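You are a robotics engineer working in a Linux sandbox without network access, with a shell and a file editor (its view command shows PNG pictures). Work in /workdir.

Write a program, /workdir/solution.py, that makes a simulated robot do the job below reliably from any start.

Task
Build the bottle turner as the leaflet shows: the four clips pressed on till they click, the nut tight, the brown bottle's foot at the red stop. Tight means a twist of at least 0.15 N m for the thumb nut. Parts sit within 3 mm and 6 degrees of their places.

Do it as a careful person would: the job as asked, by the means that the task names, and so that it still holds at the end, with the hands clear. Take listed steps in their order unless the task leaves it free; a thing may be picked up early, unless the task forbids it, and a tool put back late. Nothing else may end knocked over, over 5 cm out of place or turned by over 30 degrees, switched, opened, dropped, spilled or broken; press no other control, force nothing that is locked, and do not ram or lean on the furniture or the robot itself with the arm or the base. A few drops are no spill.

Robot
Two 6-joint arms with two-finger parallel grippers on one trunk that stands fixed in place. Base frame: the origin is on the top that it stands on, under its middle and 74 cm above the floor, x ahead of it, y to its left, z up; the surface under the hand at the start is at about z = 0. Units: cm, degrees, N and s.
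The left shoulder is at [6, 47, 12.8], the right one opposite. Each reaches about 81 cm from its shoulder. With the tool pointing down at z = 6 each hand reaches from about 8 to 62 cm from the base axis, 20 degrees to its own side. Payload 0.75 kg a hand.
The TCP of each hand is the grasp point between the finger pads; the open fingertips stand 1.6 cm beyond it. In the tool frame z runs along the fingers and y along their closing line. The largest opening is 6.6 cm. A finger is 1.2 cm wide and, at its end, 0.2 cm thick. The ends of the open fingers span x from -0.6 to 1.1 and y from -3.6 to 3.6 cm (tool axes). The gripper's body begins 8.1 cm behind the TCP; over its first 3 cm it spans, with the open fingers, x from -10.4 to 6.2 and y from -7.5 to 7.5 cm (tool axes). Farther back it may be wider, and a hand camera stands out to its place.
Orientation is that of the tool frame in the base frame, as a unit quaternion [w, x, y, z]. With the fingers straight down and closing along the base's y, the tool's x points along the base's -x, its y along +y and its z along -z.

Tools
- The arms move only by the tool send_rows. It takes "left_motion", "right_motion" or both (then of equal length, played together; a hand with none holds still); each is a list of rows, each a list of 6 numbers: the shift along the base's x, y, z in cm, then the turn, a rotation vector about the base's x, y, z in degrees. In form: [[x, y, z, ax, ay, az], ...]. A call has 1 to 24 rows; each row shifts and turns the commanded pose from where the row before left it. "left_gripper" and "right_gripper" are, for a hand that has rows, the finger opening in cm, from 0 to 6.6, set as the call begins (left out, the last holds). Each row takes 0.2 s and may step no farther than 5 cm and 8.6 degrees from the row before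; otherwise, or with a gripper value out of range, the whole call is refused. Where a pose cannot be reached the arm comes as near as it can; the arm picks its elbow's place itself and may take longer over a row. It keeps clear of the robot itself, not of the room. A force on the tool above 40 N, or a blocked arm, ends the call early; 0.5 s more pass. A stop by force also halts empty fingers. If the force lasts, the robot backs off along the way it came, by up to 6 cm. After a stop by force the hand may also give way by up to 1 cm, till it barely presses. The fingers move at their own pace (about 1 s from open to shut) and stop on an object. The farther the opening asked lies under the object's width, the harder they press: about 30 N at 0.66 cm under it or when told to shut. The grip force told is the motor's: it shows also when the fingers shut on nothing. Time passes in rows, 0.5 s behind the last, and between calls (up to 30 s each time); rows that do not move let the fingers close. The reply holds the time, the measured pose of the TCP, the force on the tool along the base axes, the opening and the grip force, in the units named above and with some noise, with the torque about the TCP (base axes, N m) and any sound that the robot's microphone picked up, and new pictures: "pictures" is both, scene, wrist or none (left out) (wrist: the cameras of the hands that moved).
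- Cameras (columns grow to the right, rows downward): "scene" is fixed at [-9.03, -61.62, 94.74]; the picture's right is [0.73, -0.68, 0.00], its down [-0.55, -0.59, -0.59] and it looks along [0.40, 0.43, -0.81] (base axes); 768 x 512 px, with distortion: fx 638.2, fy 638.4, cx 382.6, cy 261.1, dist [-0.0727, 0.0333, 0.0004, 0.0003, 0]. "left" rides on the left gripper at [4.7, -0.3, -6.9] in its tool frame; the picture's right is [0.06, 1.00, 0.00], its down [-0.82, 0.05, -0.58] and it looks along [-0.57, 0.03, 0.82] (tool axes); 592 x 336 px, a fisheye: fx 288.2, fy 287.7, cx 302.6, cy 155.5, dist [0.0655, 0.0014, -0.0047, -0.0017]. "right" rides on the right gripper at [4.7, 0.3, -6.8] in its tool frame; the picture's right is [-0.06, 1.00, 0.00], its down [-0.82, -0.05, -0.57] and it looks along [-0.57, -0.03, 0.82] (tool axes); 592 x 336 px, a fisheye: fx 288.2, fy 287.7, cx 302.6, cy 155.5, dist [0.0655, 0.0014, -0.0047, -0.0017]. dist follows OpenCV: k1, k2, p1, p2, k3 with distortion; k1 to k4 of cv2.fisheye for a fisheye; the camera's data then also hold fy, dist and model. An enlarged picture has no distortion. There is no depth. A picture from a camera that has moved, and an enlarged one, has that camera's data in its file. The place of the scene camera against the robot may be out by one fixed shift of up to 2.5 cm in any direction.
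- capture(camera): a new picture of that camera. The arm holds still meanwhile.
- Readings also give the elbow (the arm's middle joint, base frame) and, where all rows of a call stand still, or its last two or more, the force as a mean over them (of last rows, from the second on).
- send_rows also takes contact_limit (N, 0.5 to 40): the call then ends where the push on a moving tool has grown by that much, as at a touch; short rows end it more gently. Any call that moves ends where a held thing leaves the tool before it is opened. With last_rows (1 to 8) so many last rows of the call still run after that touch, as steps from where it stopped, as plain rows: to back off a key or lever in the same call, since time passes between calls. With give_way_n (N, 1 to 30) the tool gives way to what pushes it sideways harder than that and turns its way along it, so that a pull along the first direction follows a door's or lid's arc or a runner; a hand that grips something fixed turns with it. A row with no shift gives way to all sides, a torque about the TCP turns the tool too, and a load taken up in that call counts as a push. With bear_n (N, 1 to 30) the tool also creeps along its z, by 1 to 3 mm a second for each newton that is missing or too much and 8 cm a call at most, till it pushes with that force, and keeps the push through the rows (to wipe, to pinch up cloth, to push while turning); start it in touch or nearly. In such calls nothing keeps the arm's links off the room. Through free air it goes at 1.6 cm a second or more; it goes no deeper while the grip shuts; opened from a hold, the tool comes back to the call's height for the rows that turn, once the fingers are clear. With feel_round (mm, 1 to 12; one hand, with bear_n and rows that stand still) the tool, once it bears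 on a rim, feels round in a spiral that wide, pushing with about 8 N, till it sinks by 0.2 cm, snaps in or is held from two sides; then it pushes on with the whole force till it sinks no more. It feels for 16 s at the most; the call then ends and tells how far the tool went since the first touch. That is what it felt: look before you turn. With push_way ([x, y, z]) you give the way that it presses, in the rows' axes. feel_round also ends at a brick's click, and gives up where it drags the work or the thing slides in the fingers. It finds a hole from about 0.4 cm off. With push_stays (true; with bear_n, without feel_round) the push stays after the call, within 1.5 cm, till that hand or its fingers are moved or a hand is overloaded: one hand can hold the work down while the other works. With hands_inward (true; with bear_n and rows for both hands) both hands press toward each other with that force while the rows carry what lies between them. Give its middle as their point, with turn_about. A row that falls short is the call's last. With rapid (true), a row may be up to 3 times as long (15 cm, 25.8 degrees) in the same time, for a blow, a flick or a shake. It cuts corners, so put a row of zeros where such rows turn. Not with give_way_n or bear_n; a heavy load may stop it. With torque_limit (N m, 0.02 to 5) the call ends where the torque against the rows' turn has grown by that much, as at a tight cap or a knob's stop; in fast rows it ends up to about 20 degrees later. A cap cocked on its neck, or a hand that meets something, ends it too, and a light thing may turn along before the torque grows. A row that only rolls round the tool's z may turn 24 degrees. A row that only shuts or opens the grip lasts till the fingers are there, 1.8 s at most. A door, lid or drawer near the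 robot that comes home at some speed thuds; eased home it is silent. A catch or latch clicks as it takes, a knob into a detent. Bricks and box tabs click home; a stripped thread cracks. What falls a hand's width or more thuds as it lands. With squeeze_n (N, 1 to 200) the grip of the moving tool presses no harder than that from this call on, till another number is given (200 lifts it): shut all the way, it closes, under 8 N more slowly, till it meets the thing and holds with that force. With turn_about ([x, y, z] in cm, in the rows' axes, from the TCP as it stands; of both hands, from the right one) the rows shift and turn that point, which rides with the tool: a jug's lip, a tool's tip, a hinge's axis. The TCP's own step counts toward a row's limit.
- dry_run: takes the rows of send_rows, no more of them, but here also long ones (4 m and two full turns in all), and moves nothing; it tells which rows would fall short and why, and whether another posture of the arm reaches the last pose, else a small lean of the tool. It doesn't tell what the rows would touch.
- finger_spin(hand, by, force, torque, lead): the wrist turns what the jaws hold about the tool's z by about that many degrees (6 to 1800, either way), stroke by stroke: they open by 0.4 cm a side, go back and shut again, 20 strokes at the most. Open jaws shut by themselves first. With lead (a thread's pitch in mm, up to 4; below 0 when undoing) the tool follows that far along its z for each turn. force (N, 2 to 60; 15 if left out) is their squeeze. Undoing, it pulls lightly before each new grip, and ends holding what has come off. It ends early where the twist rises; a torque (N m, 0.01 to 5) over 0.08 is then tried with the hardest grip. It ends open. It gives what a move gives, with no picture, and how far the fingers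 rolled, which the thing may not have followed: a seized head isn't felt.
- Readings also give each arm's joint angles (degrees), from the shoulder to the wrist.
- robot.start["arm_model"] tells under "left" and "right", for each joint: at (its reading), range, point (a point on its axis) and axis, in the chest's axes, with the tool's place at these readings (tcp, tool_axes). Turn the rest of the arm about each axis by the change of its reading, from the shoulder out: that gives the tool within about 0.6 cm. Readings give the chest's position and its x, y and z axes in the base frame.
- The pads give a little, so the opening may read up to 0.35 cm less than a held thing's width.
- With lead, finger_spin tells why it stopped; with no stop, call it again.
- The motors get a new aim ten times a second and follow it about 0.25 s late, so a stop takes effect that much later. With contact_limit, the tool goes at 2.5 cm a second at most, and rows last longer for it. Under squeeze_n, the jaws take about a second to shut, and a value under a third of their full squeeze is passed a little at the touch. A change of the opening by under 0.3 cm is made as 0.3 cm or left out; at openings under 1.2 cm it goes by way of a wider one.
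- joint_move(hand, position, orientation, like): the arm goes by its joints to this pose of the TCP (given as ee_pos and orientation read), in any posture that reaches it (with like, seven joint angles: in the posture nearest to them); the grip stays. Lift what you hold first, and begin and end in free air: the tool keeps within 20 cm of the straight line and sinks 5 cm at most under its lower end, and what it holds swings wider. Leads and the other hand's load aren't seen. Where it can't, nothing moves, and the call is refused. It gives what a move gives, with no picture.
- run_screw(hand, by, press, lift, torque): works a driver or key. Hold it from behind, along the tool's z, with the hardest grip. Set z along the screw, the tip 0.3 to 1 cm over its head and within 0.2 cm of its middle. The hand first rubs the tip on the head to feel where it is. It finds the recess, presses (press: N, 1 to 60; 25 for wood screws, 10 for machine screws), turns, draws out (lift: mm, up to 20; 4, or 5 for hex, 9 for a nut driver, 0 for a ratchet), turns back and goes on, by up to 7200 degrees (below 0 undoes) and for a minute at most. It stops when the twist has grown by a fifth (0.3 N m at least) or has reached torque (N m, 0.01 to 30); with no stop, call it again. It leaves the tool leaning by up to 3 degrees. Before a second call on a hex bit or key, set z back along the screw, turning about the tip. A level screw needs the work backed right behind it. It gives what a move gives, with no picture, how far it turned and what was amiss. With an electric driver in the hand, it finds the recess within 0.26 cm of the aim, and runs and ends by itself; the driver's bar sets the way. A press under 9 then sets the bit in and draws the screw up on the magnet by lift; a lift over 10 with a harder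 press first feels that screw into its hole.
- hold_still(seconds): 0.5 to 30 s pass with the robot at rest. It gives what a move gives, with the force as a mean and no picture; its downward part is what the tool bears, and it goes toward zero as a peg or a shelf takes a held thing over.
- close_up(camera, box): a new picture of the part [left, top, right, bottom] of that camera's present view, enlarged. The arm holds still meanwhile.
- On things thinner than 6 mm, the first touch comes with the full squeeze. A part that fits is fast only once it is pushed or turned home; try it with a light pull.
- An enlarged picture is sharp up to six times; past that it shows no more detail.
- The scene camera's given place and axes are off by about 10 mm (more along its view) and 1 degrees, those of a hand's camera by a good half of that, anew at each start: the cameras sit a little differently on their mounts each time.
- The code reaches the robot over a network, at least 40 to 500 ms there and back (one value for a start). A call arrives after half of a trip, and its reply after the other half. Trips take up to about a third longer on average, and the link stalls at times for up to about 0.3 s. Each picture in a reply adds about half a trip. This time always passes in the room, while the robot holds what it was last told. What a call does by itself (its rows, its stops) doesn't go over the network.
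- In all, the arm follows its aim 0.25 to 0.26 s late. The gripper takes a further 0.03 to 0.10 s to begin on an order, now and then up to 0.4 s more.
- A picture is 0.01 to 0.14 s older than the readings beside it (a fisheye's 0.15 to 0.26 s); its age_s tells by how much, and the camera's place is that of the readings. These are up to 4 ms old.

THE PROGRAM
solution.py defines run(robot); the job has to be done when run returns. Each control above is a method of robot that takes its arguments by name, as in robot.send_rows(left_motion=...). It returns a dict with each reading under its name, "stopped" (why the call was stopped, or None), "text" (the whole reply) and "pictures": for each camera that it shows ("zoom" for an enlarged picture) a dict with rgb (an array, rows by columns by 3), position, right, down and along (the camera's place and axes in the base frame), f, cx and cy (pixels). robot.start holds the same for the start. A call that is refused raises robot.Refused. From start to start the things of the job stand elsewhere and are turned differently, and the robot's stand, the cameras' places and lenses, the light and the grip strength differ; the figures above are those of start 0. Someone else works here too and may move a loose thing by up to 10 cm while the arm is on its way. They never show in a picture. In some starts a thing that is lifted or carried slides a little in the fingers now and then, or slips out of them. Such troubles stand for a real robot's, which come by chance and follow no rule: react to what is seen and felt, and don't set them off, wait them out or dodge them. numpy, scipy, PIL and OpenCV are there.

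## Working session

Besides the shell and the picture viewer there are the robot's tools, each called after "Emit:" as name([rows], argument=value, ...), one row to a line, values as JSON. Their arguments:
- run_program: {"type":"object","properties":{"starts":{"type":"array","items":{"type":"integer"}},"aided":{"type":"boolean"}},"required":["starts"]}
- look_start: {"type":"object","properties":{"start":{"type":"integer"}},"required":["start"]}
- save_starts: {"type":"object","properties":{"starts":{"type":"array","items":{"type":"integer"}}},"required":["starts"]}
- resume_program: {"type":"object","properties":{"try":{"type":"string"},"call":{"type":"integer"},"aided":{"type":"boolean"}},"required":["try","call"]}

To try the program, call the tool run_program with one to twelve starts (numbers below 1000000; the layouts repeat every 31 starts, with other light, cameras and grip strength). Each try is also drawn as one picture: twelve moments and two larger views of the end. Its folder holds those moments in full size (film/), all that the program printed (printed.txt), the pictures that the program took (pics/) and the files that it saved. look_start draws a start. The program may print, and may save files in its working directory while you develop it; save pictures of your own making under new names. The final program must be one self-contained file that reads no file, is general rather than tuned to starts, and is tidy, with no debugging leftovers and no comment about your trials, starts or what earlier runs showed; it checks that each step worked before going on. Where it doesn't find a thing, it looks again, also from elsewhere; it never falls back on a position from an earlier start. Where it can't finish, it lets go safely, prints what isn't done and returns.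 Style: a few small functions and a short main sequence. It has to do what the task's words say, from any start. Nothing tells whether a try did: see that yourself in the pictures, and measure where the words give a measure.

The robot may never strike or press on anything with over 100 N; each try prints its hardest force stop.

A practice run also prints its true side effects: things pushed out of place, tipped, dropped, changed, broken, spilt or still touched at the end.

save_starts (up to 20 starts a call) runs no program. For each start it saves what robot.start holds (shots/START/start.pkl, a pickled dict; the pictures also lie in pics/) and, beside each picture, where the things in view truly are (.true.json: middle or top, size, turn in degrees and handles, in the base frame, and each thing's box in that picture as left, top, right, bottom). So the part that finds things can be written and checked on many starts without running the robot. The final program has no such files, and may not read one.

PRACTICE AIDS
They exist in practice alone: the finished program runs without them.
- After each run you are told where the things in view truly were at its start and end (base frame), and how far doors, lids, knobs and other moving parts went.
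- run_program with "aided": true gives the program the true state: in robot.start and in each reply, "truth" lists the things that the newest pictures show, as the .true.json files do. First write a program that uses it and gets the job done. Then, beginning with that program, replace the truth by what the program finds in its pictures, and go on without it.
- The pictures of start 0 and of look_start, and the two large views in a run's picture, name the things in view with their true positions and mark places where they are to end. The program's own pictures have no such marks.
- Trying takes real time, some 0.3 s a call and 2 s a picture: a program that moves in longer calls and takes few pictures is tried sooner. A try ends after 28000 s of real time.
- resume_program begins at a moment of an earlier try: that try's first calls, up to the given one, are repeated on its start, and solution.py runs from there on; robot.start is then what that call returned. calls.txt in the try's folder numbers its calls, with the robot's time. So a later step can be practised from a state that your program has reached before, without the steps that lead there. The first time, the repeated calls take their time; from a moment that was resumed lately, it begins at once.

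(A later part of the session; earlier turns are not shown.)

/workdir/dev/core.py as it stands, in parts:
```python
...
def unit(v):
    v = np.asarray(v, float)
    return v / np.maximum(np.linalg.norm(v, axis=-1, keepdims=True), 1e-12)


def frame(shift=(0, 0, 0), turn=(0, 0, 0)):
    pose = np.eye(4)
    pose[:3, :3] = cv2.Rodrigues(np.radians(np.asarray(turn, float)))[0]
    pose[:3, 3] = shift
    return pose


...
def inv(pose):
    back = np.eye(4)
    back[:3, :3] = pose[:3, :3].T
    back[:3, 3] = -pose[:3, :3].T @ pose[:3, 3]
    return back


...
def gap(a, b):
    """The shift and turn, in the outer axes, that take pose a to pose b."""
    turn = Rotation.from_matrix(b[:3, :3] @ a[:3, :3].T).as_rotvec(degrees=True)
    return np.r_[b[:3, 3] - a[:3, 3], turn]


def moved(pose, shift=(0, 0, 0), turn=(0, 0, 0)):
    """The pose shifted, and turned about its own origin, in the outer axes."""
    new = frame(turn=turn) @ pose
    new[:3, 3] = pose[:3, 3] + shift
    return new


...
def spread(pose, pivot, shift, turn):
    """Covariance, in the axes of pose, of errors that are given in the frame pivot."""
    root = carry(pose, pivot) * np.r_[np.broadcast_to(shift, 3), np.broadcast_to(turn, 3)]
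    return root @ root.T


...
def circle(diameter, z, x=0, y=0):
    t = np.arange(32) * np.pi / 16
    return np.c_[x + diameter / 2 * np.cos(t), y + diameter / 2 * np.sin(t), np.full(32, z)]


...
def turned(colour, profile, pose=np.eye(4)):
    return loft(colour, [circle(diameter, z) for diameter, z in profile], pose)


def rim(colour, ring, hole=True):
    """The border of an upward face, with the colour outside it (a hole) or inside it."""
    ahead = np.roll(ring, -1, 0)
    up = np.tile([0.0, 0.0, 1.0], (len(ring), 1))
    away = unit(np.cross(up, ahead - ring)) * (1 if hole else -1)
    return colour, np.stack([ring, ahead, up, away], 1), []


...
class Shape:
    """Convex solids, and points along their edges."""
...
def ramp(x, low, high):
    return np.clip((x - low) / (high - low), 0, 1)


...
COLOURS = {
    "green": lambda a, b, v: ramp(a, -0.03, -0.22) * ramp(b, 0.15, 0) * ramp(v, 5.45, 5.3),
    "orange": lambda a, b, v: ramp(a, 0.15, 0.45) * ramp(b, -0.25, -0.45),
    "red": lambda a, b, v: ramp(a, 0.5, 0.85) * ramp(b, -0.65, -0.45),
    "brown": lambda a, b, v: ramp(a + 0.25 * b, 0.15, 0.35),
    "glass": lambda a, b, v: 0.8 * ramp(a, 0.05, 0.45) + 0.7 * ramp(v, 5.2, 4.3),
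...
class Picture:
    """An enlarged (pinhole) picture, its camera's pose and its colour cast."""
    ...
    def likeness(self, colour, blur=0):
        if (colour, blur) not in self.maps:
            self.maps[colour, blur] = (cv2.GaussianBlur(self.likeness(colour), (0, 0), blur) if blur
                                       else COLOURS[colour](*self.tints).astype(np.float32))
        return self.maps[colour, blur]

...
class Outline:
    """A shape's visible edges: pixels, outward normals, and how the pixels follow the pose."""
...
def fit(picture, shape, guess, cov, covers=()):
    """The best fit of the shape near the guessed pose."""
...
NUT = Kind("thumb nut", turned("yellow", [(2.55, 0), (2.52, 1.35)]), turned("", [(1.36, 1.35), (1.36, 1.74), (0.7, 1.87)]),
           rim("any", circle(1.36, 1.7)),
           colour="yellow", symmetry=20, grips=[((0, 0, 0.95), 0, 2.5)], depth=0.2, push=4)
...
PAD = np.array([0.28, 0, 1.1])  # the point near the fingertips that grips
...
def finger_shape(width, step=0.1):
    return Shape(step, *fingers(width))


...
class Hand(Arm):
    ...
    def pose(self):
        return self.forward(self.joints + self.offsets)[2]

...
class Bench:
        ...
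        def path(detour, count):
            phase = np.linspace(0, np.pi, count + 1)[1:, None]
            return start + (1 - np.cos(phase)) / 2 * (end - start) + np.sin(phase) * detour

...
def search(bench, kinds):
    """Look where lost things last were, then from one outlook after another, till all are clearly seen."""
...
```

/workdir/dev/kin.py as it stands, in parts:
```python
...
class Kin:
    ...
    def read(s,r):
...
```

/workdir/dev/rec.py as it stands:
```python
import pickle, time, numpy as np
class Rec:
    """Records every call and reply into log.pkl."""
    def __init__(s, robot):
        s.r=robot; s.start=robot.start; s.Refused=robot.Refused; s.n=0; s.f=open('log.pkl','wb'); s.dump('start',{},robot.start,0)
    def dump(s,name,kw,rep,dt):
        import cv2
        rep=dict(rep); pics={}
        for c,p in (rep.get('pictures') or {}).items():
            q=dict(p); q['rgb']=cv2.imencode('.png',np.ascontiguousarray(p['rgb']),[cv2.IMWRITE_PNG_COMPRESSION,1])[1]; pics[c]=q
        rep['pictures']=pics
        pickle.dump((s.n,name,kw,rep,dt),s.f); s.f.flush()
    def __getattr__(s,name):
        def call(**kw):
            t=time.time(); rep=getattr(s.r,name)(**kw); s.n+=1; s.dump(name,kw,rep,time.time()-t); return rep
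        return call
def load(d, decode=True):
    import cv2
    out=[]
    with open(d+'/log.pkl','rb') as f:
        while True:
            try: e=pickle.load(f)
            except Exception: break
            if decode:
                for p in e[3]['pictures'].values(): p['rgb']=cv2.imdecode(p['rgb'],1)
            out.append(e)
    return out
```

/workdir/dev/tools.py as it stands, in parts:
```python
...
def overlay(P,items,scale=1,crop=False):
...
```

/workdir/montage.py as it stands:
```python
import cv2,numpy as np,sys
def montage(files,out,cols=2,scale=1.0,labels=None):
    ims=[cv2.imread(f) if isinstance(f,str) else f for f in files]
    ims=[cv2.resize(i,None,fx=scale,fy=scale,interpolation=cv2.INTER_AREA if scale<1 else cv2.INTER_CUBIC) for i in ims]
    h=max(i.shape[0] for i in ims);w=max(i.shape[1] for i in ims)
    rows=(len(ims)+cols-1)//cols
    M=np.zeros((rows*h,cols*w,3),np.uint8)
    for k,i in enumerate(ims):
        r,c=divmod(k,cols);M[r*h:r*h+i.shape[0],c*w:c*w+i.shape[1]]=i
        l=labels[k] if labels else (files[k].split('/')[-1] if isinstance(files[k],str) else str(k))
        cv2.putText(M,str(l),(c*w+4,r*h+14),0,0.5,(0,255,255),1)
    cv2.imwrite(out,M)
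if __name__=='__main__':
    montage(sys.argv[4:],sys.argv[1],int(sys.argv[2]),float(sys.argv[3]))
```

View /workdir/tmp/m.png

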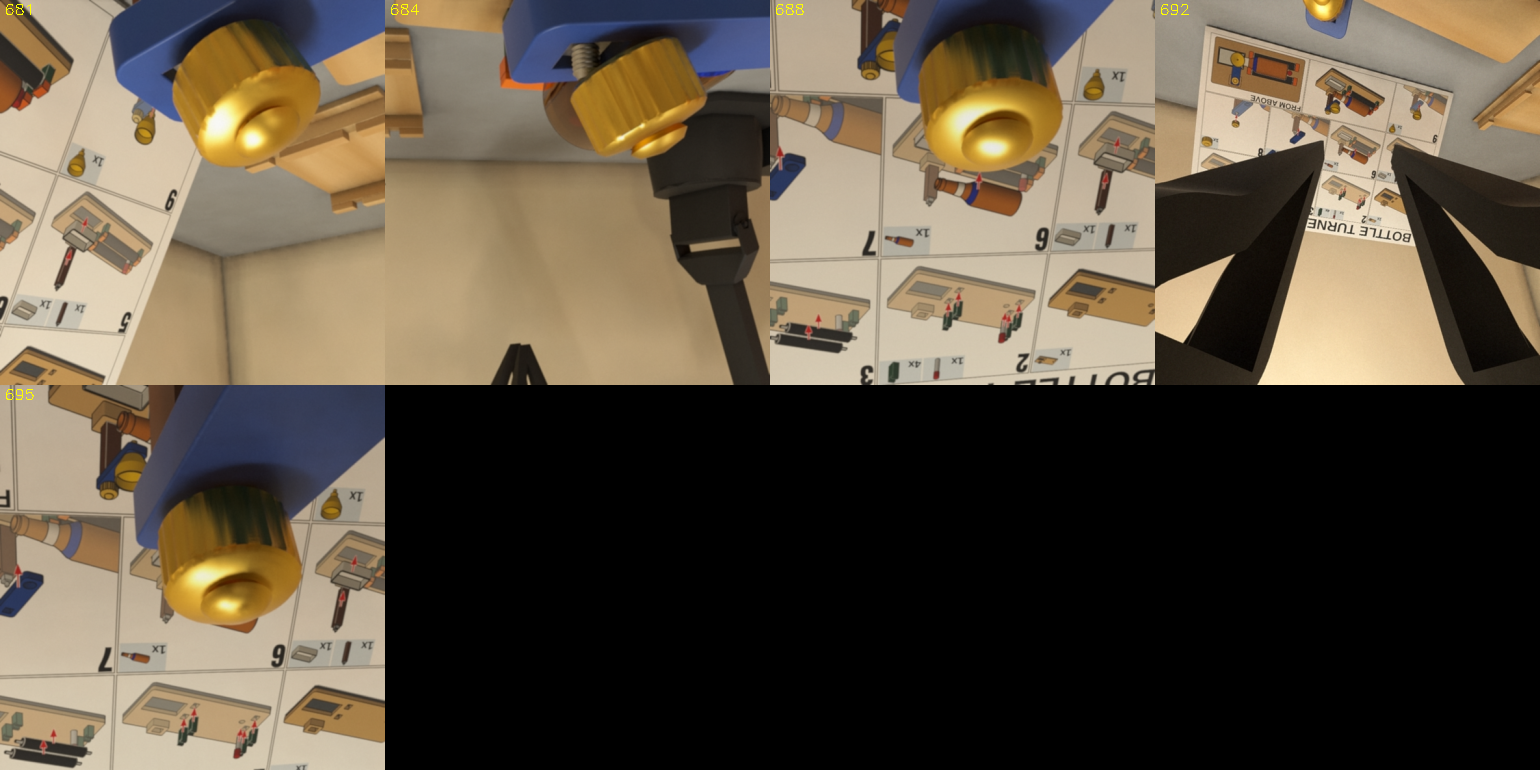

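```bash
cd /workdir; python3 - <<'E'
import re,glob
for f in sorted(glob.glob('runs/03[0-8]*/out.txt')):
    L=open(f).read().split('\n'); 
    i=[k for k,l in enumerate(L) if l.startswith('== tighten')]
    if not i: continue
    S=[l for l in L[i[-1]:] if l.startswith('  stroke')]
    hs=[[float(x) for x in re.search(r'\[(.*?)\]',l).group(1).split()] for l in S]
    fw=hs[::2]; tot=sum(60-h[5] for h in fw)+120
    print(f[5:-8],len(fw),'total %.0f'%tot, 'first', [[round(x,2) for x in h[:3]] for h in fw[:3]])
E
for r in runs/036_start25; do awk '/== take thumb nut/{f=1} /== tighten/{f=0} f' $r/out.txt | sed -E 's/ +/ /g; s/\[ /[/g; s/\b0\././g' | cut -c1-150 | head -50; done
```

```text
030_start3 18 total 2048 first [[0.13, -0.16, -0.04], [0.14, -0.17, -0.06], [0.05, -0.14, 0.0]]
031_start12 17 total 2011 first [[0.04, -0.09, -0.17], [0.05, -0.12, -0.11], [0.13, -0.02, -0.02]]
032_start2 17 total 2020 first [[0.02, -0.05, -0.12], [0.08, -0.19, 0.08], [0.11, -0.15, -0.07]]
035_start22 17 total 2047 first [[0.05, -0.18, -0.15], [0.05, -0.11, -0.01], [-0.05, -0.13, -0.14]]
036_start25 20 total 2194 first [[0.03, -0.04, 0.03], [-0.01, -0.05, 0.15], [0.04, -0.04, -0.04]]
036_start4 10 total 1203 first [[0.03, -0.34, -0.38], [-0.13, -0.24, -0.24], [0.03, -0.42, -0.15]]
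036_start42 17 total 2028 first [[0.08, -0.11, -0.03], [-0.02, -0.01, -0.16], [-0.1, 0.04, 0.02]]
036_start5 21 total 2112 first [[-0.05, 0.08, -0.01], [0.08, 0.13, -0.12], [0.1, -0.03, 0.05]]
036_start52 17 total 2026 first [[0.09, -0.17, -0.12], [0.08, -0.13, -0.03], [0.08, -0.11, -0.08]]
038_start62 17 total 2027 first [[-0.13, -0.08, -0.19], [-0.09, -0.0, -0.23], [-0.02, -0.04, 0.02]]
038_start70 17 total 2020 first [[0.1, -0.2, -0.27], [0.07, -0.15, -0.09], [0.05, -0.17, -0.2]]
038_start72 18 total 2077 first [[0.02, -0.09, -0.03], [0.04, -0.19, 0.05], [-0.0, -0.02, -0.19]]
038_start74 18 total 2067 first [[0.01, -0.36, -0.03], [-0.03, -0.24, -0.09], [-0.01, -0.26, -0.1]]
038_start77 17 total 2022 first [[0.0, -0.12, 0.0], [0.15, -0.17, 0.07], [0.02, -0.13, 0.06]]
038_start80 0 total 120 first []
038_start82 18 total 2053 first [[0.04, -0.14, -0.19], [0.05, -0.12, -0.12], [0.07, -0.18, 0.05]]
038_start84 17 total 2039 first [[0.06, -0.12, -0.0], [-0.02, -0.08, 0.16], [0.08, -0.12, -0.09]]
038_start86 18 total 2041 first [[-0.09, -0.22, -0.14], [-0.12, -0.17, -0.18], [-0.0, -0.2, -0.12]]
038_start88 18 total 2055 first [[0.01, -0.11, -0.19], [-0.04, -0.02, -0.07], [0.03, -0.13, -0.01]]
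== take thumb nut right cost 4.1 lean 48 2.5 4.1 [19.78 -40.05 . ] 1119.8 634
see .86 .75 159 [-.19 .56 .08 -.02 .25 -1.53]
 settle 1 [-.06 .07 -.04]
see .82 .72 195 [.02 -.03 .02 -.01 .19 -.58]
 settle 1 [-.02 -.08 -.05]
 settle 1 [-.01 -. -.09]
grip 2.31 [.07 .01 .07 .18 .23 -.02]
== insert thumb nut effort .5 644
held .78 .77 100 [-.1 . -.08 -.11 -1.5 .2 ] 
base .67 .71 .11 .17 [-.24 -.45 -.07 -.34 .18 .52]
host .91 .78 899 .04 [-.23 -.12 .04 6.85 -.69 .02]
 hover [.11 -.13 2.39 -.7 -.26 .37]
held .73 .74 157 [.28 -.01 .22 -.03 2.02 -.2 ] 
base .91 .93 .05 .30 [.08 -.04 -.04 -.11 .01 -.29]
host .89 .76 936 .04 [-.45 -.07 .03 6.59 -1.05 .54]
 hover [-.06 -.16 1.63 -.78 -.2 . ]
held .72 .72 157 [.01 -.01 -.02 -.08 .1 -.15] 
base .00 .00 .00 .43 [. . . . . .]
host .91 .77 994 .05 [-.38 -.03 .02 6.63 -1.05 .01]
 hover [.1 -.02 .94 -.81 -.08 .21]
 settle 2 [-.09 -.04 -.22]
 sink 0 [-.04 .04 .88 -.3 -.12 .09] [17.9, 14.5, 2.1] 
 sink 4 [-.25 .04 .1 -.13 .77 .16] [-7.3, -4.9, -1.8] 
 sink 0 [-.12 -. .06 -.2 -.66 -.02] [15.0, 10.3, 5.9] 
 sink 4 [-.28 -.02 .07 -.38 .01 .11] [-11.1, -9.3, 1.5] 
held .71 .73 156 [-.1 -.01 .16 -.07 .25 . ] 
base .00 .00 .00 .43 [. . . . . .]
host .94 .80 826 .06 [-.38 .02 .01 6.32 -.88 -.04]
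in [-.17 .1 -.02 -.45 .32 .18]
 stroke [.08 -.01 .53 .32 -.37 -59.32] .02 2.31 
base .00 .00 .00 .44 [. . . . . .]
host .94 .86 359 .12 [-.18 .31 .13 7.52 .12 -.55]
final .54 .42 159 [.29 .03 -.25 -7.55 -.48 .04]
base .99 .98 .26 .07 [.22 .3 -.09 -.17 -.05 -.41]
host .92 .86 581 .03 [-.03 -.07 -.06 7.02 -.36 -.08]
final .83 .56 106 [-.44 -.46 -.24 13.79 -.57 -.31]
Setback: the thumb nut didn't stay in its place.
== take thumb nut left cost 2.0 lean 36 2.5 4.1 [43.17 2.46 14.18] 859.6 670
see .55 .44 187 [-.06 -.36 .33 -.07 -.34 -3.21]
 settle 2 [.04 -.1 -.05]
see .53 .48 214 [-.12 -.02 .05 -.19 -.07 -.85]
 settle 1 [-.05 .13 -.03]
 settle 1 [-.05 .05 -.03]
grip 2.39 [.05 .06 -.01 -.09 .01 .08]
== insert thumb nut effort .3 683
held .58 .64 165 [-.1 -.05 .05 .51 -6.1 -.65] [.55 .16 -.33 .34 -2.94 .29]
base .00 .00 .00 .43 [. . . . . .]
host .90 .84 428 .03 [.19 .09 .06 2.32 .09 -.99]
 hover [.04 -.03 2.1 .14 -.11 .25]
held .59 .60 161 [-.03 -.02 .06 .42 -.88 -.49] 
```

```bash
cd /workdir; for r in runs/036* runs/038*; do echo $r $(awk '/== take thumb nut/{f=1} /== tighten/{f=0} f' $r/out.txt | grep -E "^grip|^held" | head -5| sed -E 's/ +/ /g; s/\[ /[/g; s/\b0\././g; s/^held//; s/\].*/]/' ); done
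```

```text
runs/036_start25 grip 2.31 [.07 .01 .07 .18 .23 -.02] .78 .77 100 [-.1 . -.08 -.11 -1.5 .2 ] .73 .74 157 [.28 -.01 .22 -.03 2.02 -.2 ] .72 .72 157 [.01 -.01 -.02 -.08 .1 -.15] .71 .73 156 [-.1 -.01 .16 -.07 .25 . ]
runs/036_start4 grip 2.39 [-. -.06 .06 .3 -.14 .16] .68 .68 250 [.08 .05 -.27 .46 -.34 -.32] .72 .72 243 [. -.01 -. .24 -.34 -.12] .71 .71 251 [. -. -. .23 .22 -.16] .69 .69 251 [.01 -.01 -.01 .44 .15 -.2 ]
runs/036_start42 grip 2.34 [.09 -.03 .08 -.06 .15 .04] .80 .80 217 [-.03 .01 -.14 .51 -.64 .31] .80 .80 218 [.01 -. -.01 .32 -.14 .09] .80 .80 218 [. -.01 -.01 .14 -.34 .03] .80 .80 218 [.02 . -.03 .09 -.46 .04]
runs/036_start5 grip 2.39 [-.02 .07 .07 -.22 -.05 -.05] .79 .77 245 [-.02 -.07 -.06 .04 .3 .08] grip 2.32 [-.06 -.07 -.07 .05 -.34 -.07] .71 .72 198 [-.11 .08 -.06 -.52 -.32 -.1 ] .69 .69 198 [.01 -. -.01 . .14 .04]
runs/036_start52 grip 2.32 [.03 .01 .01 -.15 -.25 .13] .70 .70 252 [-.02 -.01 -.13 .08 -.63 .17] .67 .67 253 [.02 -.01 -.03 .24 .14 .13] .70 .70 252 [-. -. . .11 .03 -.02] .68 .68 254 [-.01 -.01 .01 .38 -1.56 -.15]
runs/036_start9
runs/038_start62 grip 2.41 [. -.03 -.01 -.17 .27 .05] .72 .75 275 [.08 .04 -.07 -.23 -.85 -.15] .75 .75 280 [. -. -.02 .16 -.91 .01] .75 .74 279 [-. -. .01 .22 .02 -.01] .77 .77 278 [-.02 -. . -.09 -1.38 -.28]
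runs/038_start70 grip 2.4 [-.05 .06 -. -.02 .05 .08] .74 .74 209 [-.04 -.05 -.08 -.17 -.35 .17] .69 .69 218 [.01 -. -.02 -.16 -.08 .26] .71 .71 218 [-.01 -. .01 .14 -.52 -.06] .72 .72 219 [-. -.01 -.01 .2 -.29 -.1 ]
runs/038_start72 grip 2.4 [.01 .04 -.02 -.01 .09 .02] .72 .75 253 [-.01 -.04 -.19 -.03 1.5 -.12] .74 .75 253 [.02 . .01 -. 1.19 -.17] .73 .73 253 [. . .01 .03 .36 -.22] .75 .76 234 [.01 -.01 .01 .06 .44 -.02]
runs/038_start74 grip 2.39 [.01 -.01 -. -.16 .14 .13] .72 .74 227 [.15 .01 -.13 .21 -.68 .14] .71 .71 227 [. -. -. .07 .2 .29] .72 .73 223 [.01 -. -.01 .13 .13 .14] .69 .69 227 [.02 -. -.02 .25 .47 .07]
runs/038_start76
runs/038_start77 grip .0 [-.01 .01 -. -.15 -.06 -.27] grip 2.38 [.1 .03 .05 -.05 -. -.14] .71 .70 271 [-.03 -.03 -.09 .15 -.73 .08] .72 .72 271 [. . -. -.05 . .16] .71 .71 270 [-. -. .01 .12 -.02 .14]
runs/038_start79 grip 2.35 [-.03 .03 .1 .07 .33 .05] .71 .71 136 [.1 -.03 -.03 -.02 -.52 -.04] .59 .61 192 [-. . -.04 -.07 -.53 -.08] .60 .61 184 [-.06 .05 .35 -.8 2.64 1.27] .62 .62 188 [. -. .05 -.11 .5 .39]
runs/038_start80 grip 2.33 [.04 .01 -.1 .19 -.37 .33] .66 .65 164 [.1 -.02 -.16 .07 .31 -.17] .63 .61 169 [.01 -.01 -.03 .09 -.22 -.07] .63 .68 174 [.02 . -.04 -.03 .46 -.06] .65 .62 174 [.01 -.01 .01 .27 -.57 -.54]
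runs/038_start82 grip 2.38 [-.03 -.02 -.08 .11 .05 .03] .74 .72 240 [.03 .01 -.09 .08 -1.23 .09] .77 .76 241 [. -. -. .04 -.08 .04] .76 .69 241 [.01 -. -.01 .04 .14 .08] .72 .72 235 [-.01 -. -.08 -.07 -.29 .06]
runs/038_start84 grip 2.4 [.01 -.05 -.02 -.1 -.34 .29] .67 .47 246 [-.13 .03 -. .06 .36 .04] grip 2.4 [-.11 -.04 -.07 .15 .01 .02] .64 .66 170 [-.14 .04 .22 -.21 3.99 .1 ] .64 .66 168 [-.01 . .04 -.14 .71 .18]
runs/038_start86 grip 2.31 [-.01 -. -.07 -.12 .25 -.21] .70 .71 220 [-.1 -. -.11 -.25 -.94 .15] .70 .70 220 [.01 . -.01 -.04 .05 .06] .69 .69 221 [.01 -. -.01 . .08 .04] .67 .67 225 [-. -. -.01 .38 -.74 -.11]
runs/038_start88 grip 2.42 [-.08 .02 -.08 .04 -.23 -.26] .65 .64 272 [.14 -.04 -.25 .36 -.01 -.15] .60 .52 277 [.01 .01 -.03 -.08 -.2 .15] .60 .52 281 [.01 . -.02 -.09 .36 .05] .64 .62 282 [. -.01 .01 .34 -.24 -.21]
```

```bash
cd /workdir; awk '/== tighten/{f=1} /== take hopper/&&f{exit} f' runs/036_start4/out.txt | grep -v "^base\|settle" | sed -E 's/ +/ /g; s/\[ /[/g; s/\b0\././g' | cut -c1-170; grep JUDGE runs/036_start4/out.txt; cat runs/036_start4/printed.txt | tail -5 | cut -c1-600; ls runs/036_start4
```

```text
== tighten cost .5 lean 18 985
host .91 .82 520 .04 [-.05 -.18 .05 6.73 .11 .16]
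 stroke [.01 -.38 -.11 -.16 -.08 -60.29] -.00 2.39 
 stroke [-.04 .04 -.08 .3 -.04 59.83] .03 3.6 
host .88 .78 585 .04 [-.02 -.25 .1 7.24 . .23]
 stroke [-.02 -.3 -.15 .14 -.07 -60.39] -.05 2.33 
 stroke [-.03 .04 .09 -.05 .28 59.96] .00 3.63 
host .89 .79 579 .04 [.02 -.23 .09 7.17 -.07 .27]
 stroke [-.07 -.35 -.2 .09 .05 -60.28] .00 2.39 
 stroke [-.06 -.04 -.05 .03 .24 59.98] .02 3.6 
host .89 .79 566 .04 [-.02 -.24 .09 7.17 -.02 .28]
 stroke [-.06 -.14 -.22 -.15 -.05 -60.28] .01 2.39 
 stroke [-.14 .01 .06 -.07 .28 60.16] .06 3.6 
host .89 .78 563 .04 [.02 -.23 .07 7.09 .03 .26]
 stroke [.02 -.31 -.21 .06 -.04 -60.26] -.03 2.33 
 stroke [-.11 -.03 .08 -. .14 59.89] .00 3.63 
host .88 .78 564 .04 [-.02 -.22 .07 7.13 -.02 .25]
 stroke [.03 -.18 .06 -.04 -.26 -60.02] -.05 2.39 
 stroke [-.16 -.03 .12 .22 .06 60. ] .04 3.6 
host .89 .78 556 .04 [-. -.23 .08 7.12 .09 .28]
 stroke [-.11 -.27 -.19 .08 -.06 -60.01] .01 2.39 
 stroke [-.15 .08 .09 .04 .01 59.99] .04 3.6 
host .89 .79 575 .04 [-.02 -.23 .09 7.16 .01 .27]
Setback: the hand was held up on its way.
== tighten cost .8 lean 18 1043
host .92 .82 558 .04 [-.02 -.26 .06 6.9 -.08 .19]
 stroke [.03 -.34 -.38 -.09 .35 -60.12] .01 2.33 
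 stroke [-.1 -.03 .19 -.2 .04 60.06] .00 3.63 
host .87 .77 563 .04 [.01 -.23 .07 7.09 .09 .28]
 stroke [-.13 -.24 -.24 -.03 .15 -59.93] .02 2.39 
 stroke [-.2 .13 .16 .04 -.22 60.24] .02 3.6 
host .88 .78 572 .04 [-.01 -.22 .06 6.51 .04 .25]
 stroke [.03 -.42 -.15 .09 -.19 -60.33] .02 2.42 
 stroke [-.09 -.05 .09 -.24 -.06 59.7 ] .01 3.6 
host .88 .78 547 .04 [.02 -.24 .07 5.57 .14 -.06]
 stroke [.02 -.26 -.11 -.11 -.07 -60.12] .00 2.33 
 stroke [-.07 -.09 .09 -.4 .06 59.74] .01 3.63 
host .89 .79 535 .04 [-.04 -.21 .03 4.63 .13 -.31]
 stroke [-.08 -.34 .09 -.1 -.39 -60.2 ] .00 2.39 
 stroke [-.11 . .11 -.21 .08 59.74] .03 3.6 
host .84 .75 536 .04 [. -.22 .02 3.85 .09 -.37]
 stroke [-.06 -.35 .02 .07 .05 -60.11] -.03 2.39 
 stroke [-.17 .02 .15 -.33 .08 59.74] .03 3.6 
host .77 .71 526 .04 [-.03 -.21 -.01 2.84 .18 -.44]
 stroke [-.06 -.31 -.11 -.15 -.06 -60.01] -.07 2.33 
 stroke [-.09 -.08 .19 -.23 .18 59.75] .05 3.63 
host .78 .71 528 .04 [-.07 -.21 -.02 2.03 .29 -.29]
 stroke [-.21 -.44 -.32 -.02 .12 -60.25] -.01 2.39 
 stroke [-.13 -.13 .27 -.32 -.08 59.96] .02 3.56 
host .79 .71 517 .04 [-.05 -.2 -.03 1.08 .3 -.38]
 stroke [-.17 -.15 -.28 -.73 .42 -55.72] .00 2.36 stopped in row 18 (right hand): the torque grew by the amount asked; t 
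 stroke [.1 .04 -.1 .07 -.17 60. ] .03 3.63 
host .90 .80 563 .03 [-.06 -.13 -.02 .32 .22 -.77]
 stroke [-.07 .03 .26 -.55 -.61 53.91] .01 2.33 stopped in row 3 (right hand): the torque grew by the amount asked; th 
== SAVED 1120 23 mount 916.3 1935.5
JUDGE(mm) 15 bloc -1,-1,0 y0 t0; bloc 0,1,0 y0 t0; bloc -0,1,1 y0 t3; bloc 0,1,0 y0 t0; roll 1,3,0 y0 t15; roll 1,-0,0 y0 t10; bott -1,1,0 y0 t4; peg -1,1,0 t0; post 1,-1,0 y-1 t1; arm -0,-1,0 y-2 t1; hopp -2,-0,-1 t1; pan -1,-0,0 y0 t0; clip -0,2,0 y0 t3; clip -1,-1,-0 y0 t0; clip 0,1,-0 y0 t0
calls.txt
film
film.png
fits.pkl
log.pkl
out.txt
pics
printed.txt
solution.py
state_0.pkl
state_1120.pkl
state_118.pkl
state_149.pkl
state_179.pkl
state_215.pkl
state_250.pkl
state_281.pkl
state_30.pkl
state_312.pkl
state_325.pkl
state_354.pkl
state_368.pkl
state_399.pkl
state_415.pkl
state_480.pkl
state_498.pkl
state_58.pkl
state_700.pkl
state_733.pkl
state_822.pkl
state_87.pkl
state_955.pkl
state_985.pkl
```

```bash
cd /workdir; for r in runs/03[0-8]*; do if grep -q "== tighten" $r/out.txt; then echo $r; awk '/== tighten/{f=1} /== take hopper/&&f{exit} f' $r/out.txt | grep "stroke" | awk 'NR%2==1' | sed -E 's/.*\] //' | awk '{printf "%s%s ", $1, (NF>2?"!":"")} END{print ""}' | sed 's/0\././g'; awk '/== tighten/{f=1} /== take hopper/&&f{exit} f' $r/out.txt | grep "^host" | sed -E 's/.*\[//; s/\]//' | awk '{printf "%.1f ", $4} END{print ""}';  fi; done
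```

```text
runs/030_start3
.00 -.02 -.00 -.00 .01 .01 .00 -.00 -.02 -.02 -.02 -.05 .02 -.02 -.04 -.37 .10! .03! 
6.7 6.7 6.7 6.7 6.9 6.8 6.8 7.0 6.9 6.2 5.5 4.8 3.8 3.0 2.3 1.3 -0.1 0.5 
runs/031_start12
.01 -.00 .04 .04 .04 .03 .04 -.02 .03 .02 -.01 -.01 .04 .00 .03 -.05! .12! 
7.2 7.5 7.3 7.3 7.6 7.6 7.7 7.6 7.5 6.4 5.6 4.7 3.7 2.7 2.0 1.1 0.7 
runs/032_start2
-.03 .02 -.02 -.02 -.06 -.03 -.01 -.03 -.06 -.06 -.05 -.08 -.05 -.05 -.04 .02! .28! 
6.8 7.2 8.3 6.5 7.3 6.7 6.6 7.2 7.0 5.7 5.6 5.4 4.1 3.4 3.0 1.4 0.2 
runs/035_start22
-.04 -.06 -.06 -.00 -.09 -.02 -.02 -.02 -.02 -.01 -.04 .01 -.07 -.03 .07 -.06! .06! 
7.8 7.0 6.8 7.3 6.8 7.2 6.9 7.1 7.4 6.8 5.7 5.2 4.3 3.0 2.6 1.3 1.2 
runs/036_start25
.03 .05 .01 .02 .01 .01 .03 .09 .04 .07 .10 -.20! .03 .02 -.06 -.01 -.00 -.42 .07! .03! 
6.9 7.2 7.3 7.1 7.0 7.3 7.4 6.4 7.0 6.4 6.0 5.0 5.1 4.6 3.6 2.8 1.2 0.9 0.5 1.0 
runs/036_start4
-.00 -.05 .00 .01 -.03 -.05 .01 .01 .02 .02 .00 .00 -.03 -.07 -.01 .00! .01! 
6.7 7.2 7.2 7.2 7.1 7.1 7.1 7.2 6.9 7.1 6.5 5.6 4.6 3.9 2.8 2.0 1.1 0.3 
runs/036_start42
-.04 -.01 -.05 -.06 -.02 -.01 -.04 -.07 -.03 -.04 -.09 -.08 -.03 -.02 -.06 .04! .27! 
6.5 6.0 6.5 6.7 6.4 6.6 6.6 6.7 6.2 5.1 4.4 3.4 2.4 2.1 1.4 0.5 -0.3 
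runs/036_start5
-.01 -.04 -.04 .00 -.02 .01 -.05 .01 -.02 .01 .01 -.03 -.00 -.00 -.01 -.00! .16! -.00! .19! .02! .20! 
6.6 6.9 7.0 7.0 7.0 7.0 7.3 7.0 7.0 6.2 5.5 4.5 3.5 2.7 1.8 0.8 -0.2 -0.2 -0.1 -0.3 -0.4 
runs/036_start52
.01 -.01 .01 .01 -.03 .02 -.04 -.03 .03 -.03 -.04 -.00 -.01 .02 -.01 .04! -.01! 
7.0 7.2 7.2 7.2 7.2 7.2 7.4 7.0 7.2 6.5 5.7 4.9 4.0 3.2 2.5 1.3 0.7 
runs/038_start62
-.07 -.06 -.04 -.07 -.04 -.03 -.05 -.04 -.03 -.07 -.06 -.04 -.06 -.09 -.05 .04! .02! 
5.8 6.4 6.6 6.7 6.6 6.3 5.9 6.0 5.7 6.0 5.3 4.5 3.0 2.6 2.1 0.7 0.3 
runs/038_start70
-.07 -.02 -.06 -.06 -.10 -.01 -.10 -.01 .01 -.05 -.06 -.09 -.09 -.03 -.11 -.07! -.03! 
6.7 6.7 6.4 6.4 6.3 7.2 7.1 7.5 7.3 6.2 4.7 4.1 3.0 2.9 1.1 1.2 1.4 
runs/038_start72
-.09 -.09 -.04 -.02 -.06 -.09 -.02 -.08 -.03 -.03 -.01 -.03 .01 .06 .00 .01 -.05! -.05! 
6.7 6.5 6.3 6.2 6.8 6.3 6.7 7.5 7.2 7.2 5.9 5.2 4.4 3.9 3.0 2.3 1.4 1.3 
runs/038_start74
-.08 -.06 .01 -.04 .01 -.01 -.02 -.02 .01 -.01 -.02 -.00 .02 .01 -.02 -.19 -.01! -.03! 
6.9 7.1 7.2 7.2 7.1 7.2 7.2 7.3 7.2 6.6 5.8 5.1 4.0 3.2 2.2 1.2 0.2 1.1 
runs/038_start77
-.08 -.06 -.05 -.07 -.06 -.06 -.07 -.06 -.06 -.06 -.06 -.04 -.07 -.09 -.13 .03! .09! 
6.3 6.9 6.8 6.0 6.9 6.2 6.8 6.1 6.9 5.3 5.5 4.0 4.2 3.5 1.9 2.0 1.5 
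runs/038_start80

1.8 1.3 
runs/038_start82
-.06 -.01 .01 .01 .01 -.04 -.00 -.06 -.04 .00 .02 .04 -.02 -.06 -.04 -.04! .08! .15! 
6.0 7.2 7.2 7.0 6.8 7.0 6.4 6.5 7.4 6.6 5.7 4.4 3.7 1.9 1.0 -0.1 0.3 0.2 
runs/038_start84
-.09 -.10 -.07 .03 -.03 -.01 -.01 .00 -.05 -.04 -.10 -.06 .02 -.05 -.00 .06! .05! 
6.3 6.0 5.9 6.0 5.8 6.0 6.2 6.2 6.3 6.1 4.6 3.7 2.7 1.8 1.1 0.3 -0.1 
runs/038_start86
-.05 -.01 -.05 -.07 -.04 -.02 -.04 -.05 -.04 -.07 -.10 -.11 -.08 -.07 -.08 .05! .31! .26! 
6.0 6.2 6.7 6.4 6.6 6.8 6.8 6.8 6.5 5.8 5.0 4.5 3.7 3.3 2.4 1.3 1.0 1.4 
runs/038_start88
.05 -.02 .02 .04 -.03 .04 -.03 .05 .00 .02 .04 .04 -.02 .03 .01 -.26 .17! .03! 
7.4 7.7 7.6 7.6 7.8 7.7 7.9 7.9 8.0 6.9 6.3 4.8 4.0 3.1 2.5 1.1 -0.0 0.0 
```

```bash
cd /workdir/dev; cat > n1.py <<'E'
from aid import *
from tools import overlay,montage,load
def seq(run,name):
    log={e[0]:e for e in load('../runs/'+run,False)}; F={}
    with open('../runs/%s/fits.pkl'%run,'rb') as f:
        while True:
            try: n,nm,cam,pose,score,cast=pickle.load(f)
            except Exception: break
            if nm==name: F.setdefault(n,[]).append((cam,pose,score,cast))
    out=[]; last=None
    for n in sorted(log):
        e=log[n]
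        if 'left_gripper_width' in e[3]: last=e[3]
        if n in F and e[1]=='close_up':
            side=e[2]['camera']; d=dict(e[3]['pictures']['zoom']); d['rgb']=cv2.imdecode(d['rgb'],1); cam,pose,score,cast=F[n][0]
            P=Picture(d,cam,cast); P.n=n; P.width=last[side+'_gripper_width']; P.force=last[side+'_finger_force']; P.fits=F[n]; P.side=side; out.append(P)
    return out
if __name__=='__main__':
    ims=[];lab=[]
    for run,ns in (('038_start79',(657,659,661)),('036_start25',None),('038_start84',None),('038_start88',None)):
        S=[P for P in seq(run,'thumb nut') if P.force>10 and 2<P.width<2.6][:3]
        for P in S: ims.append(overlay(P,[(NUT.shape,P.fits[0][1])],4,450)); lab.append('%s %d'%(run[-2:],P.n))
    montage(ims,'../tmp/m.png',3,1,lab)
E
python3 n1.py
```

```text
(no output)
```

View /workdir/tmp/m.png

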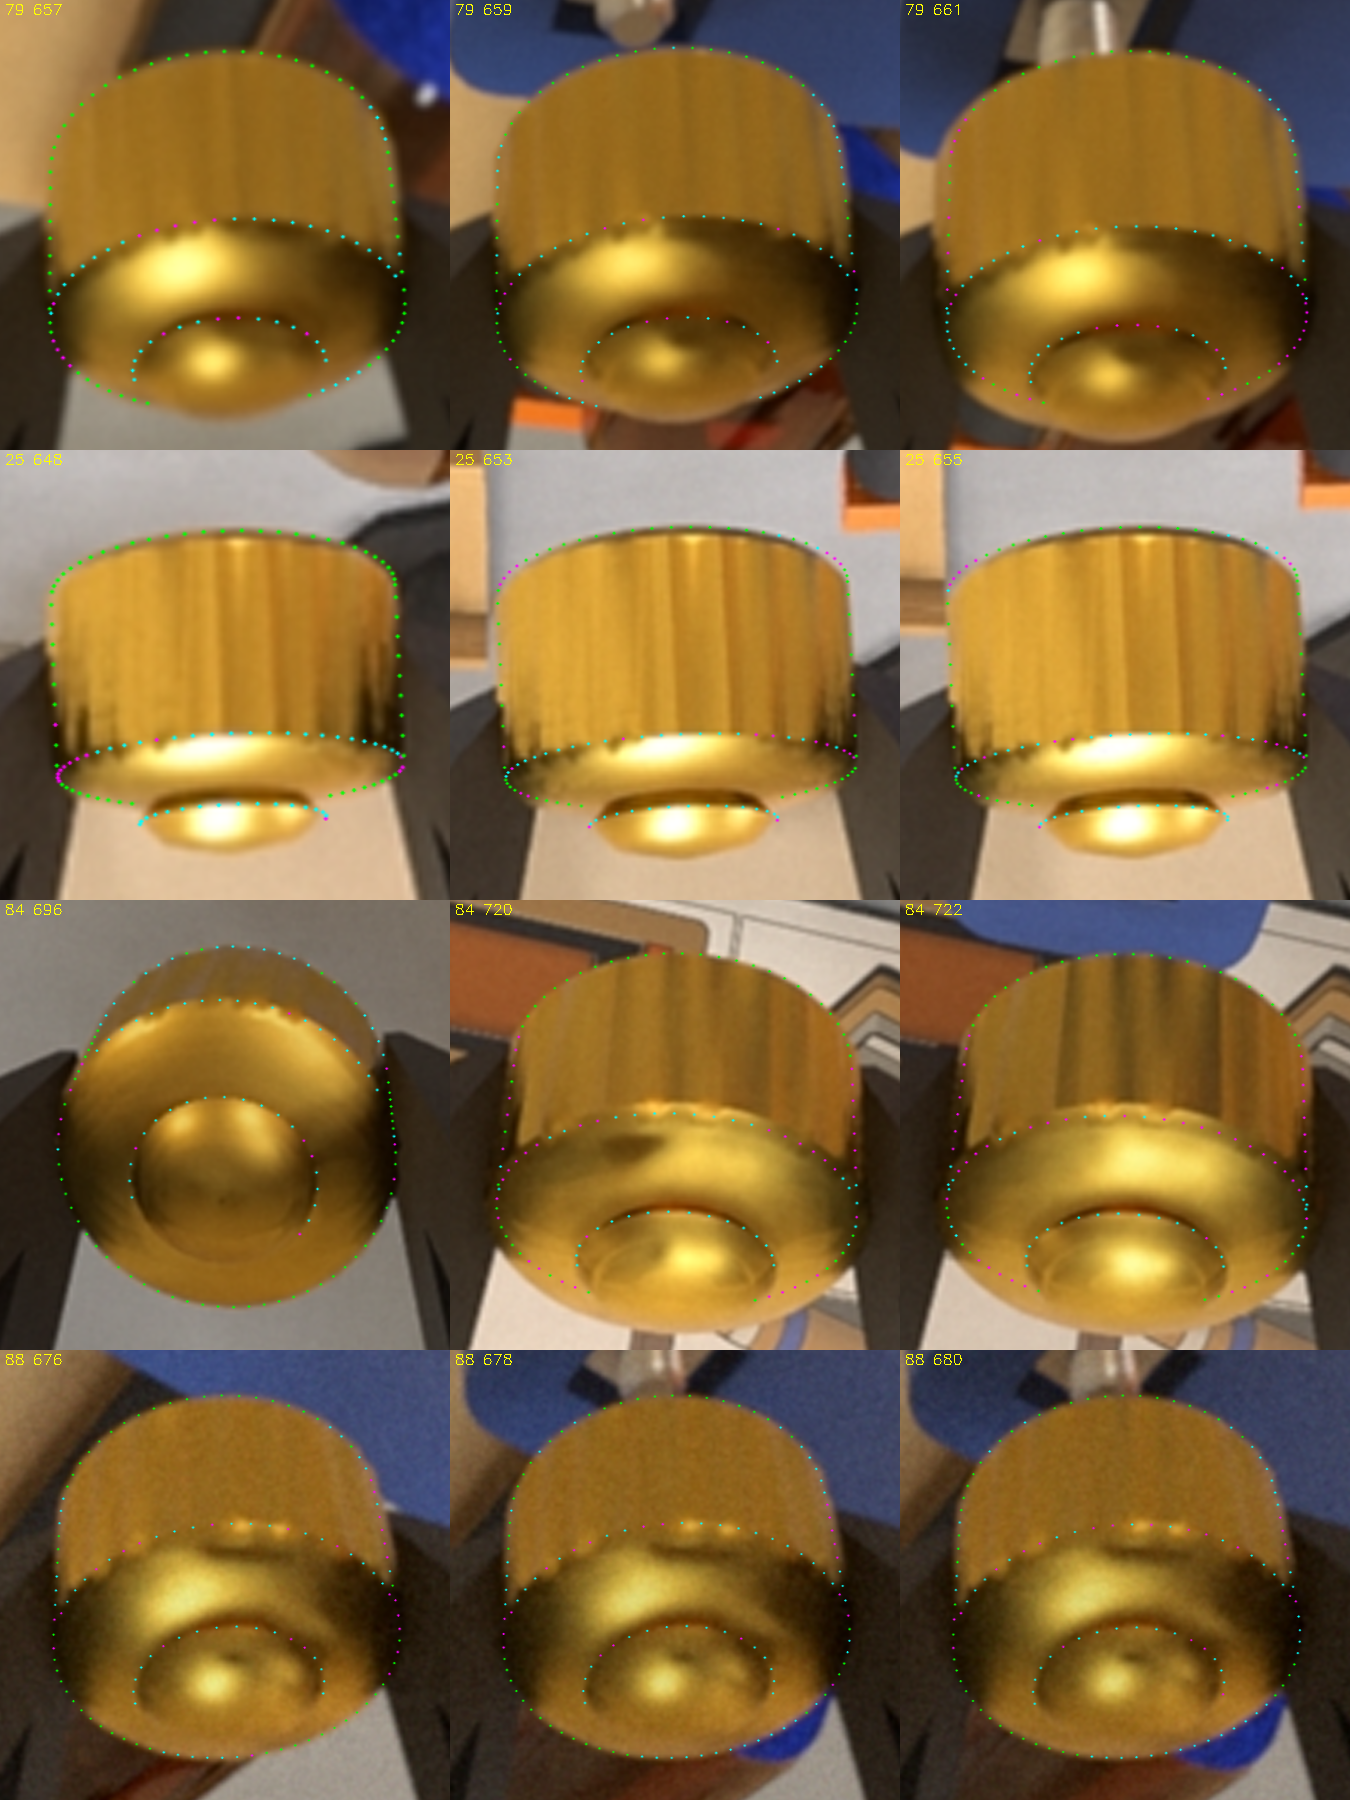

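```bash
cd /workdir/dev; cat > n2.py <<'E'
from n1 import *
ims=[];lab=[]
for run,n in (('038_start79',661),('036_start25',653),('038_start84',720),('038_start88',678)):
    P=[P for P in seq(run,'thumb nut') if P.n==n][0]
    o=Outline(P,NUT.shape,P.fits[0][1],()); c=((o.pixels.min(0)+o.pixels.max(0))/2).astype(int); sl=np.s_[c[1]-70:c[1]+70,c[0]-70:c[0]+70]
    a,b,v=P.tints
    for name,m in (('yellow',P.likeness('yellow')),('b',ramp(b,0,-2)),('a',ramp(a,-.5,1))):
        ims.append(cv2.resize(cv2.cvtColor(np.uint8(m[sl]*255),cv2.COLOR_GRAY2BGR),None,fx=2.4,fy=2.4)); lab.append(name)
    ims.append(cv2.resize(np.ascontiguousarray(P.data['rgb'][sl][:,:,::-1]),None,fx=2.4,fy=2.4)); lab.append(str(P.cast))
montage(ims,'../tmp/m.png',4,1,lab)
E
python3 n2.py
```

```text
(no output)
```

View /workdir/tmp/m.png

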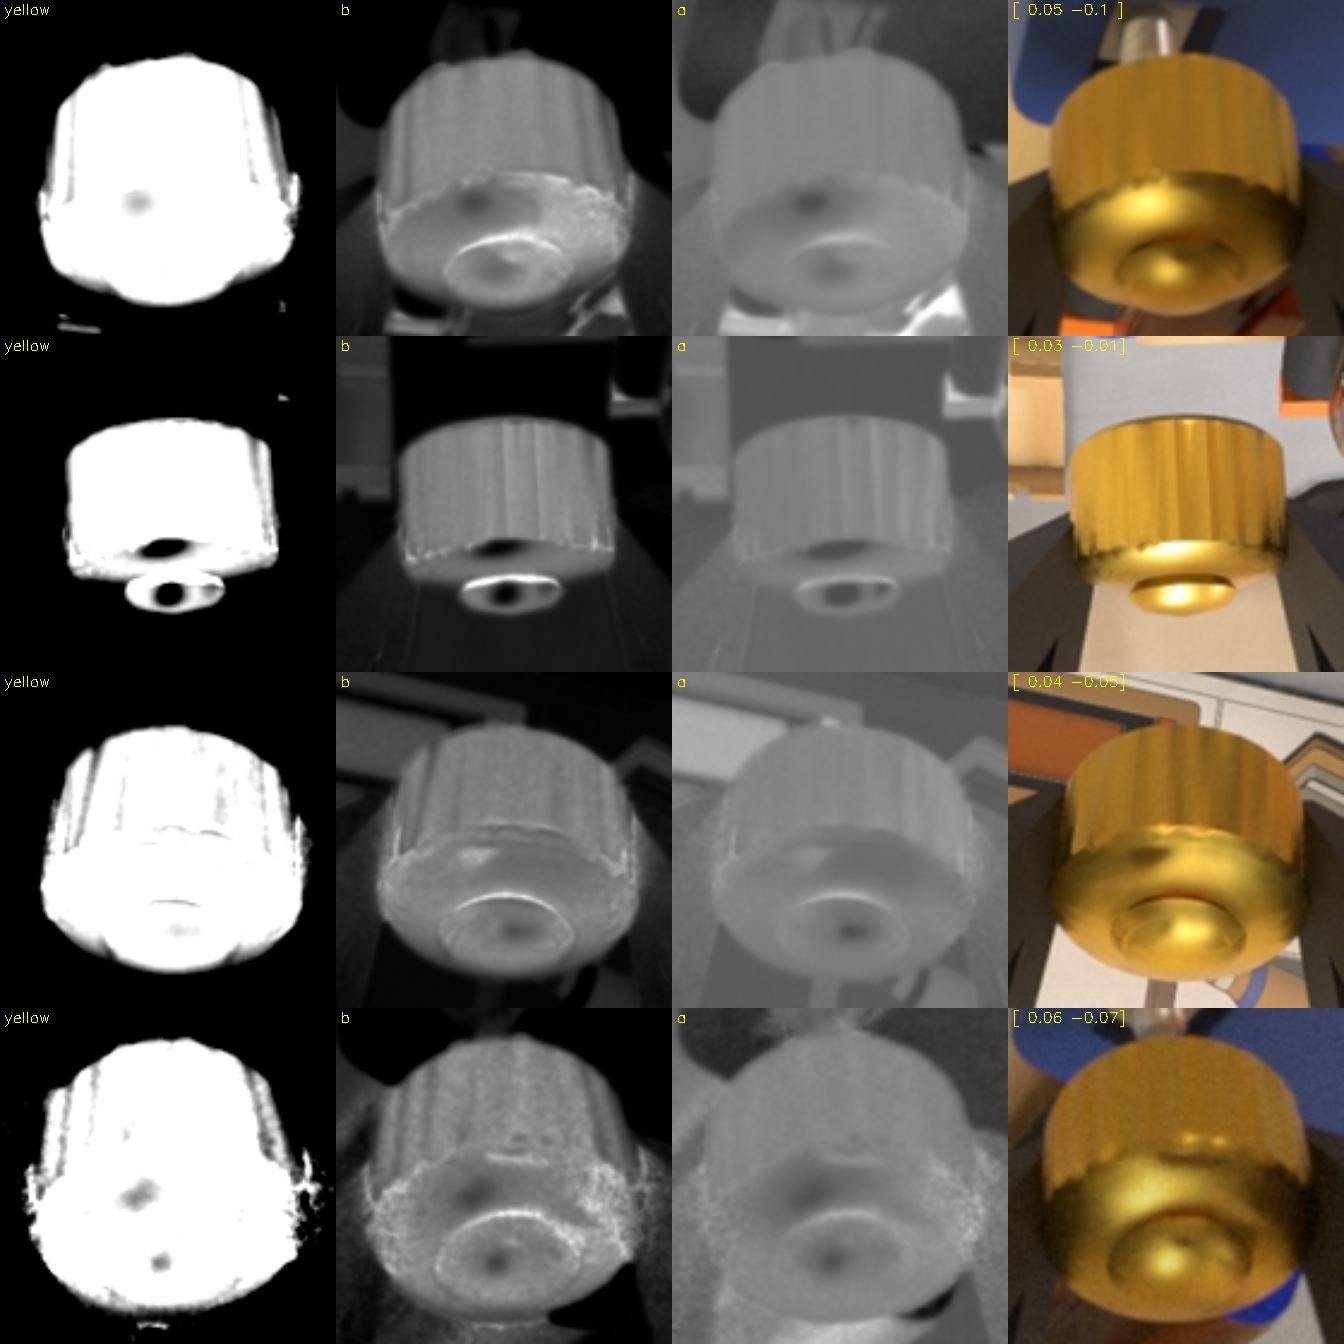

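```bash
cd /workdir/dev; cat > n3.py <<'E'
"""dataset of in-hand nut pictures"""
from n1 import *
D=[]
for run in sorted(os.path.basename(r) for r in glob.glob('../runs/03[68]_*')):
    S=[P for P in seq(run,'thumb nut') if P.force>10 and 2<P.width<2.6]
    if not S: continue
    st=sorted(glob.glob('../runs/%s/state_*.pkl'%run),key=os.path.getmtime)[-1]; H=pickle.load(open(st,'rb'))[0]
    for P in S:
        mount=H[0 if P.side=='left' else 1]['mount']; tool=P.pose@inv(mount)
        D.append(dict(run=run,n=P.n,data=P.data,cast=P.cast,mount=mount,width=P.width,hold=inv(tool)@P.fits[0][1],score=P.fits[0][2],tool=tool))
pickle.dump(D,open('../tmp/nuts.pkl','wb')); print(len(D))
E
python3 n3.py; cat > n4.py <<'E'
from n1 import *
from tools import param_fit
D=pickle.load(open('../tmp/nuts.pkl','rb'))
COLOURS['brass']=lambda a,b,v: ramp(b,-.05,-.65)
COLOURS['brass2']=lambda a,b,v: ramp(b,-.15,-.55)
COLOURS['brass3']=lambda a,b,v: ramp(b,.1,-.8)
def mk(c,cap=""): return Shape(.15,turned(c, [(2.55, 0), (2.52, 1.35)]), turned(cap, [(1.36, 1.35), (1.36, 1.74), (0.7, 1.87)]),rim("any", circle(1.36, 1.7)))
def pic(d):
    P=Picture(d['data'],d['mount'],d['cast']); P.fingers=[(finger_shape(round(d['width'],1)),np.eye(4))]; return P
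def trial(shape,sel):
    rng=np.random.default_rng(1); out=[]
    for d in sel:
        P=pic(d); R=[]; ray=unit(d['hold'][:3,3]-d['mount'][:3,3])
        for dep in (-.25,0,.25):
            g=moved(d['hold'],ray*dep); cov=spread(g,frame(PAD),(.15,.08,.15),(1,2,1.5)); f=fit(P,shape,g,cov,P.fingers)
            R.append((gap(d['hold'],f.pose)[:3]@ray,f.score))
        out.append(R)
    return np.array(out)
if __name__=='__main__':
    for name,s in (('yellow',mk('yellow')),('brass',mk('brass')),('brass2',mk('brass2')),('brass3',mk('brass3')),('brass+cap',mk('brass','brass'))):
        R=trial(s,D); sp=np.ptp(R[:,:,0],axis=1); print(name,'spread mean %.3f p90 %.3f max %.2f; score %.2f min %.2f; bias %.2f'%(sp.mean(),np.percentile(sp,90),sp.max(),R[:,:,1].mean(),R[:,:,1].min(),R[:,1,0].mean()))
E
time python3 n4.py
```

```text
70
yellow spread mean 0.043 p90 0.068 max 0.38; score 0.69 min 0.55; bias 0.00
brass spread mean 0.038 p90 0.050 max 0.26; score 0.76 min 0.58; bias -0.04
brass2 spread mean 0.034 p90 0.050 max 0.23; score 0.75 min 0.58; bias -0.04
brass3 spread mean 0.041 p90 0.087 max 0.26; score 0.76 min 0.61; bias -0.03
brass+cap spread mean 0.034 p90 0.057 max 0.24; score 0.70 min 0.59; bias -0.02
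real	0m42.797s
user	0m42.440s
sys	0m0.536s
```

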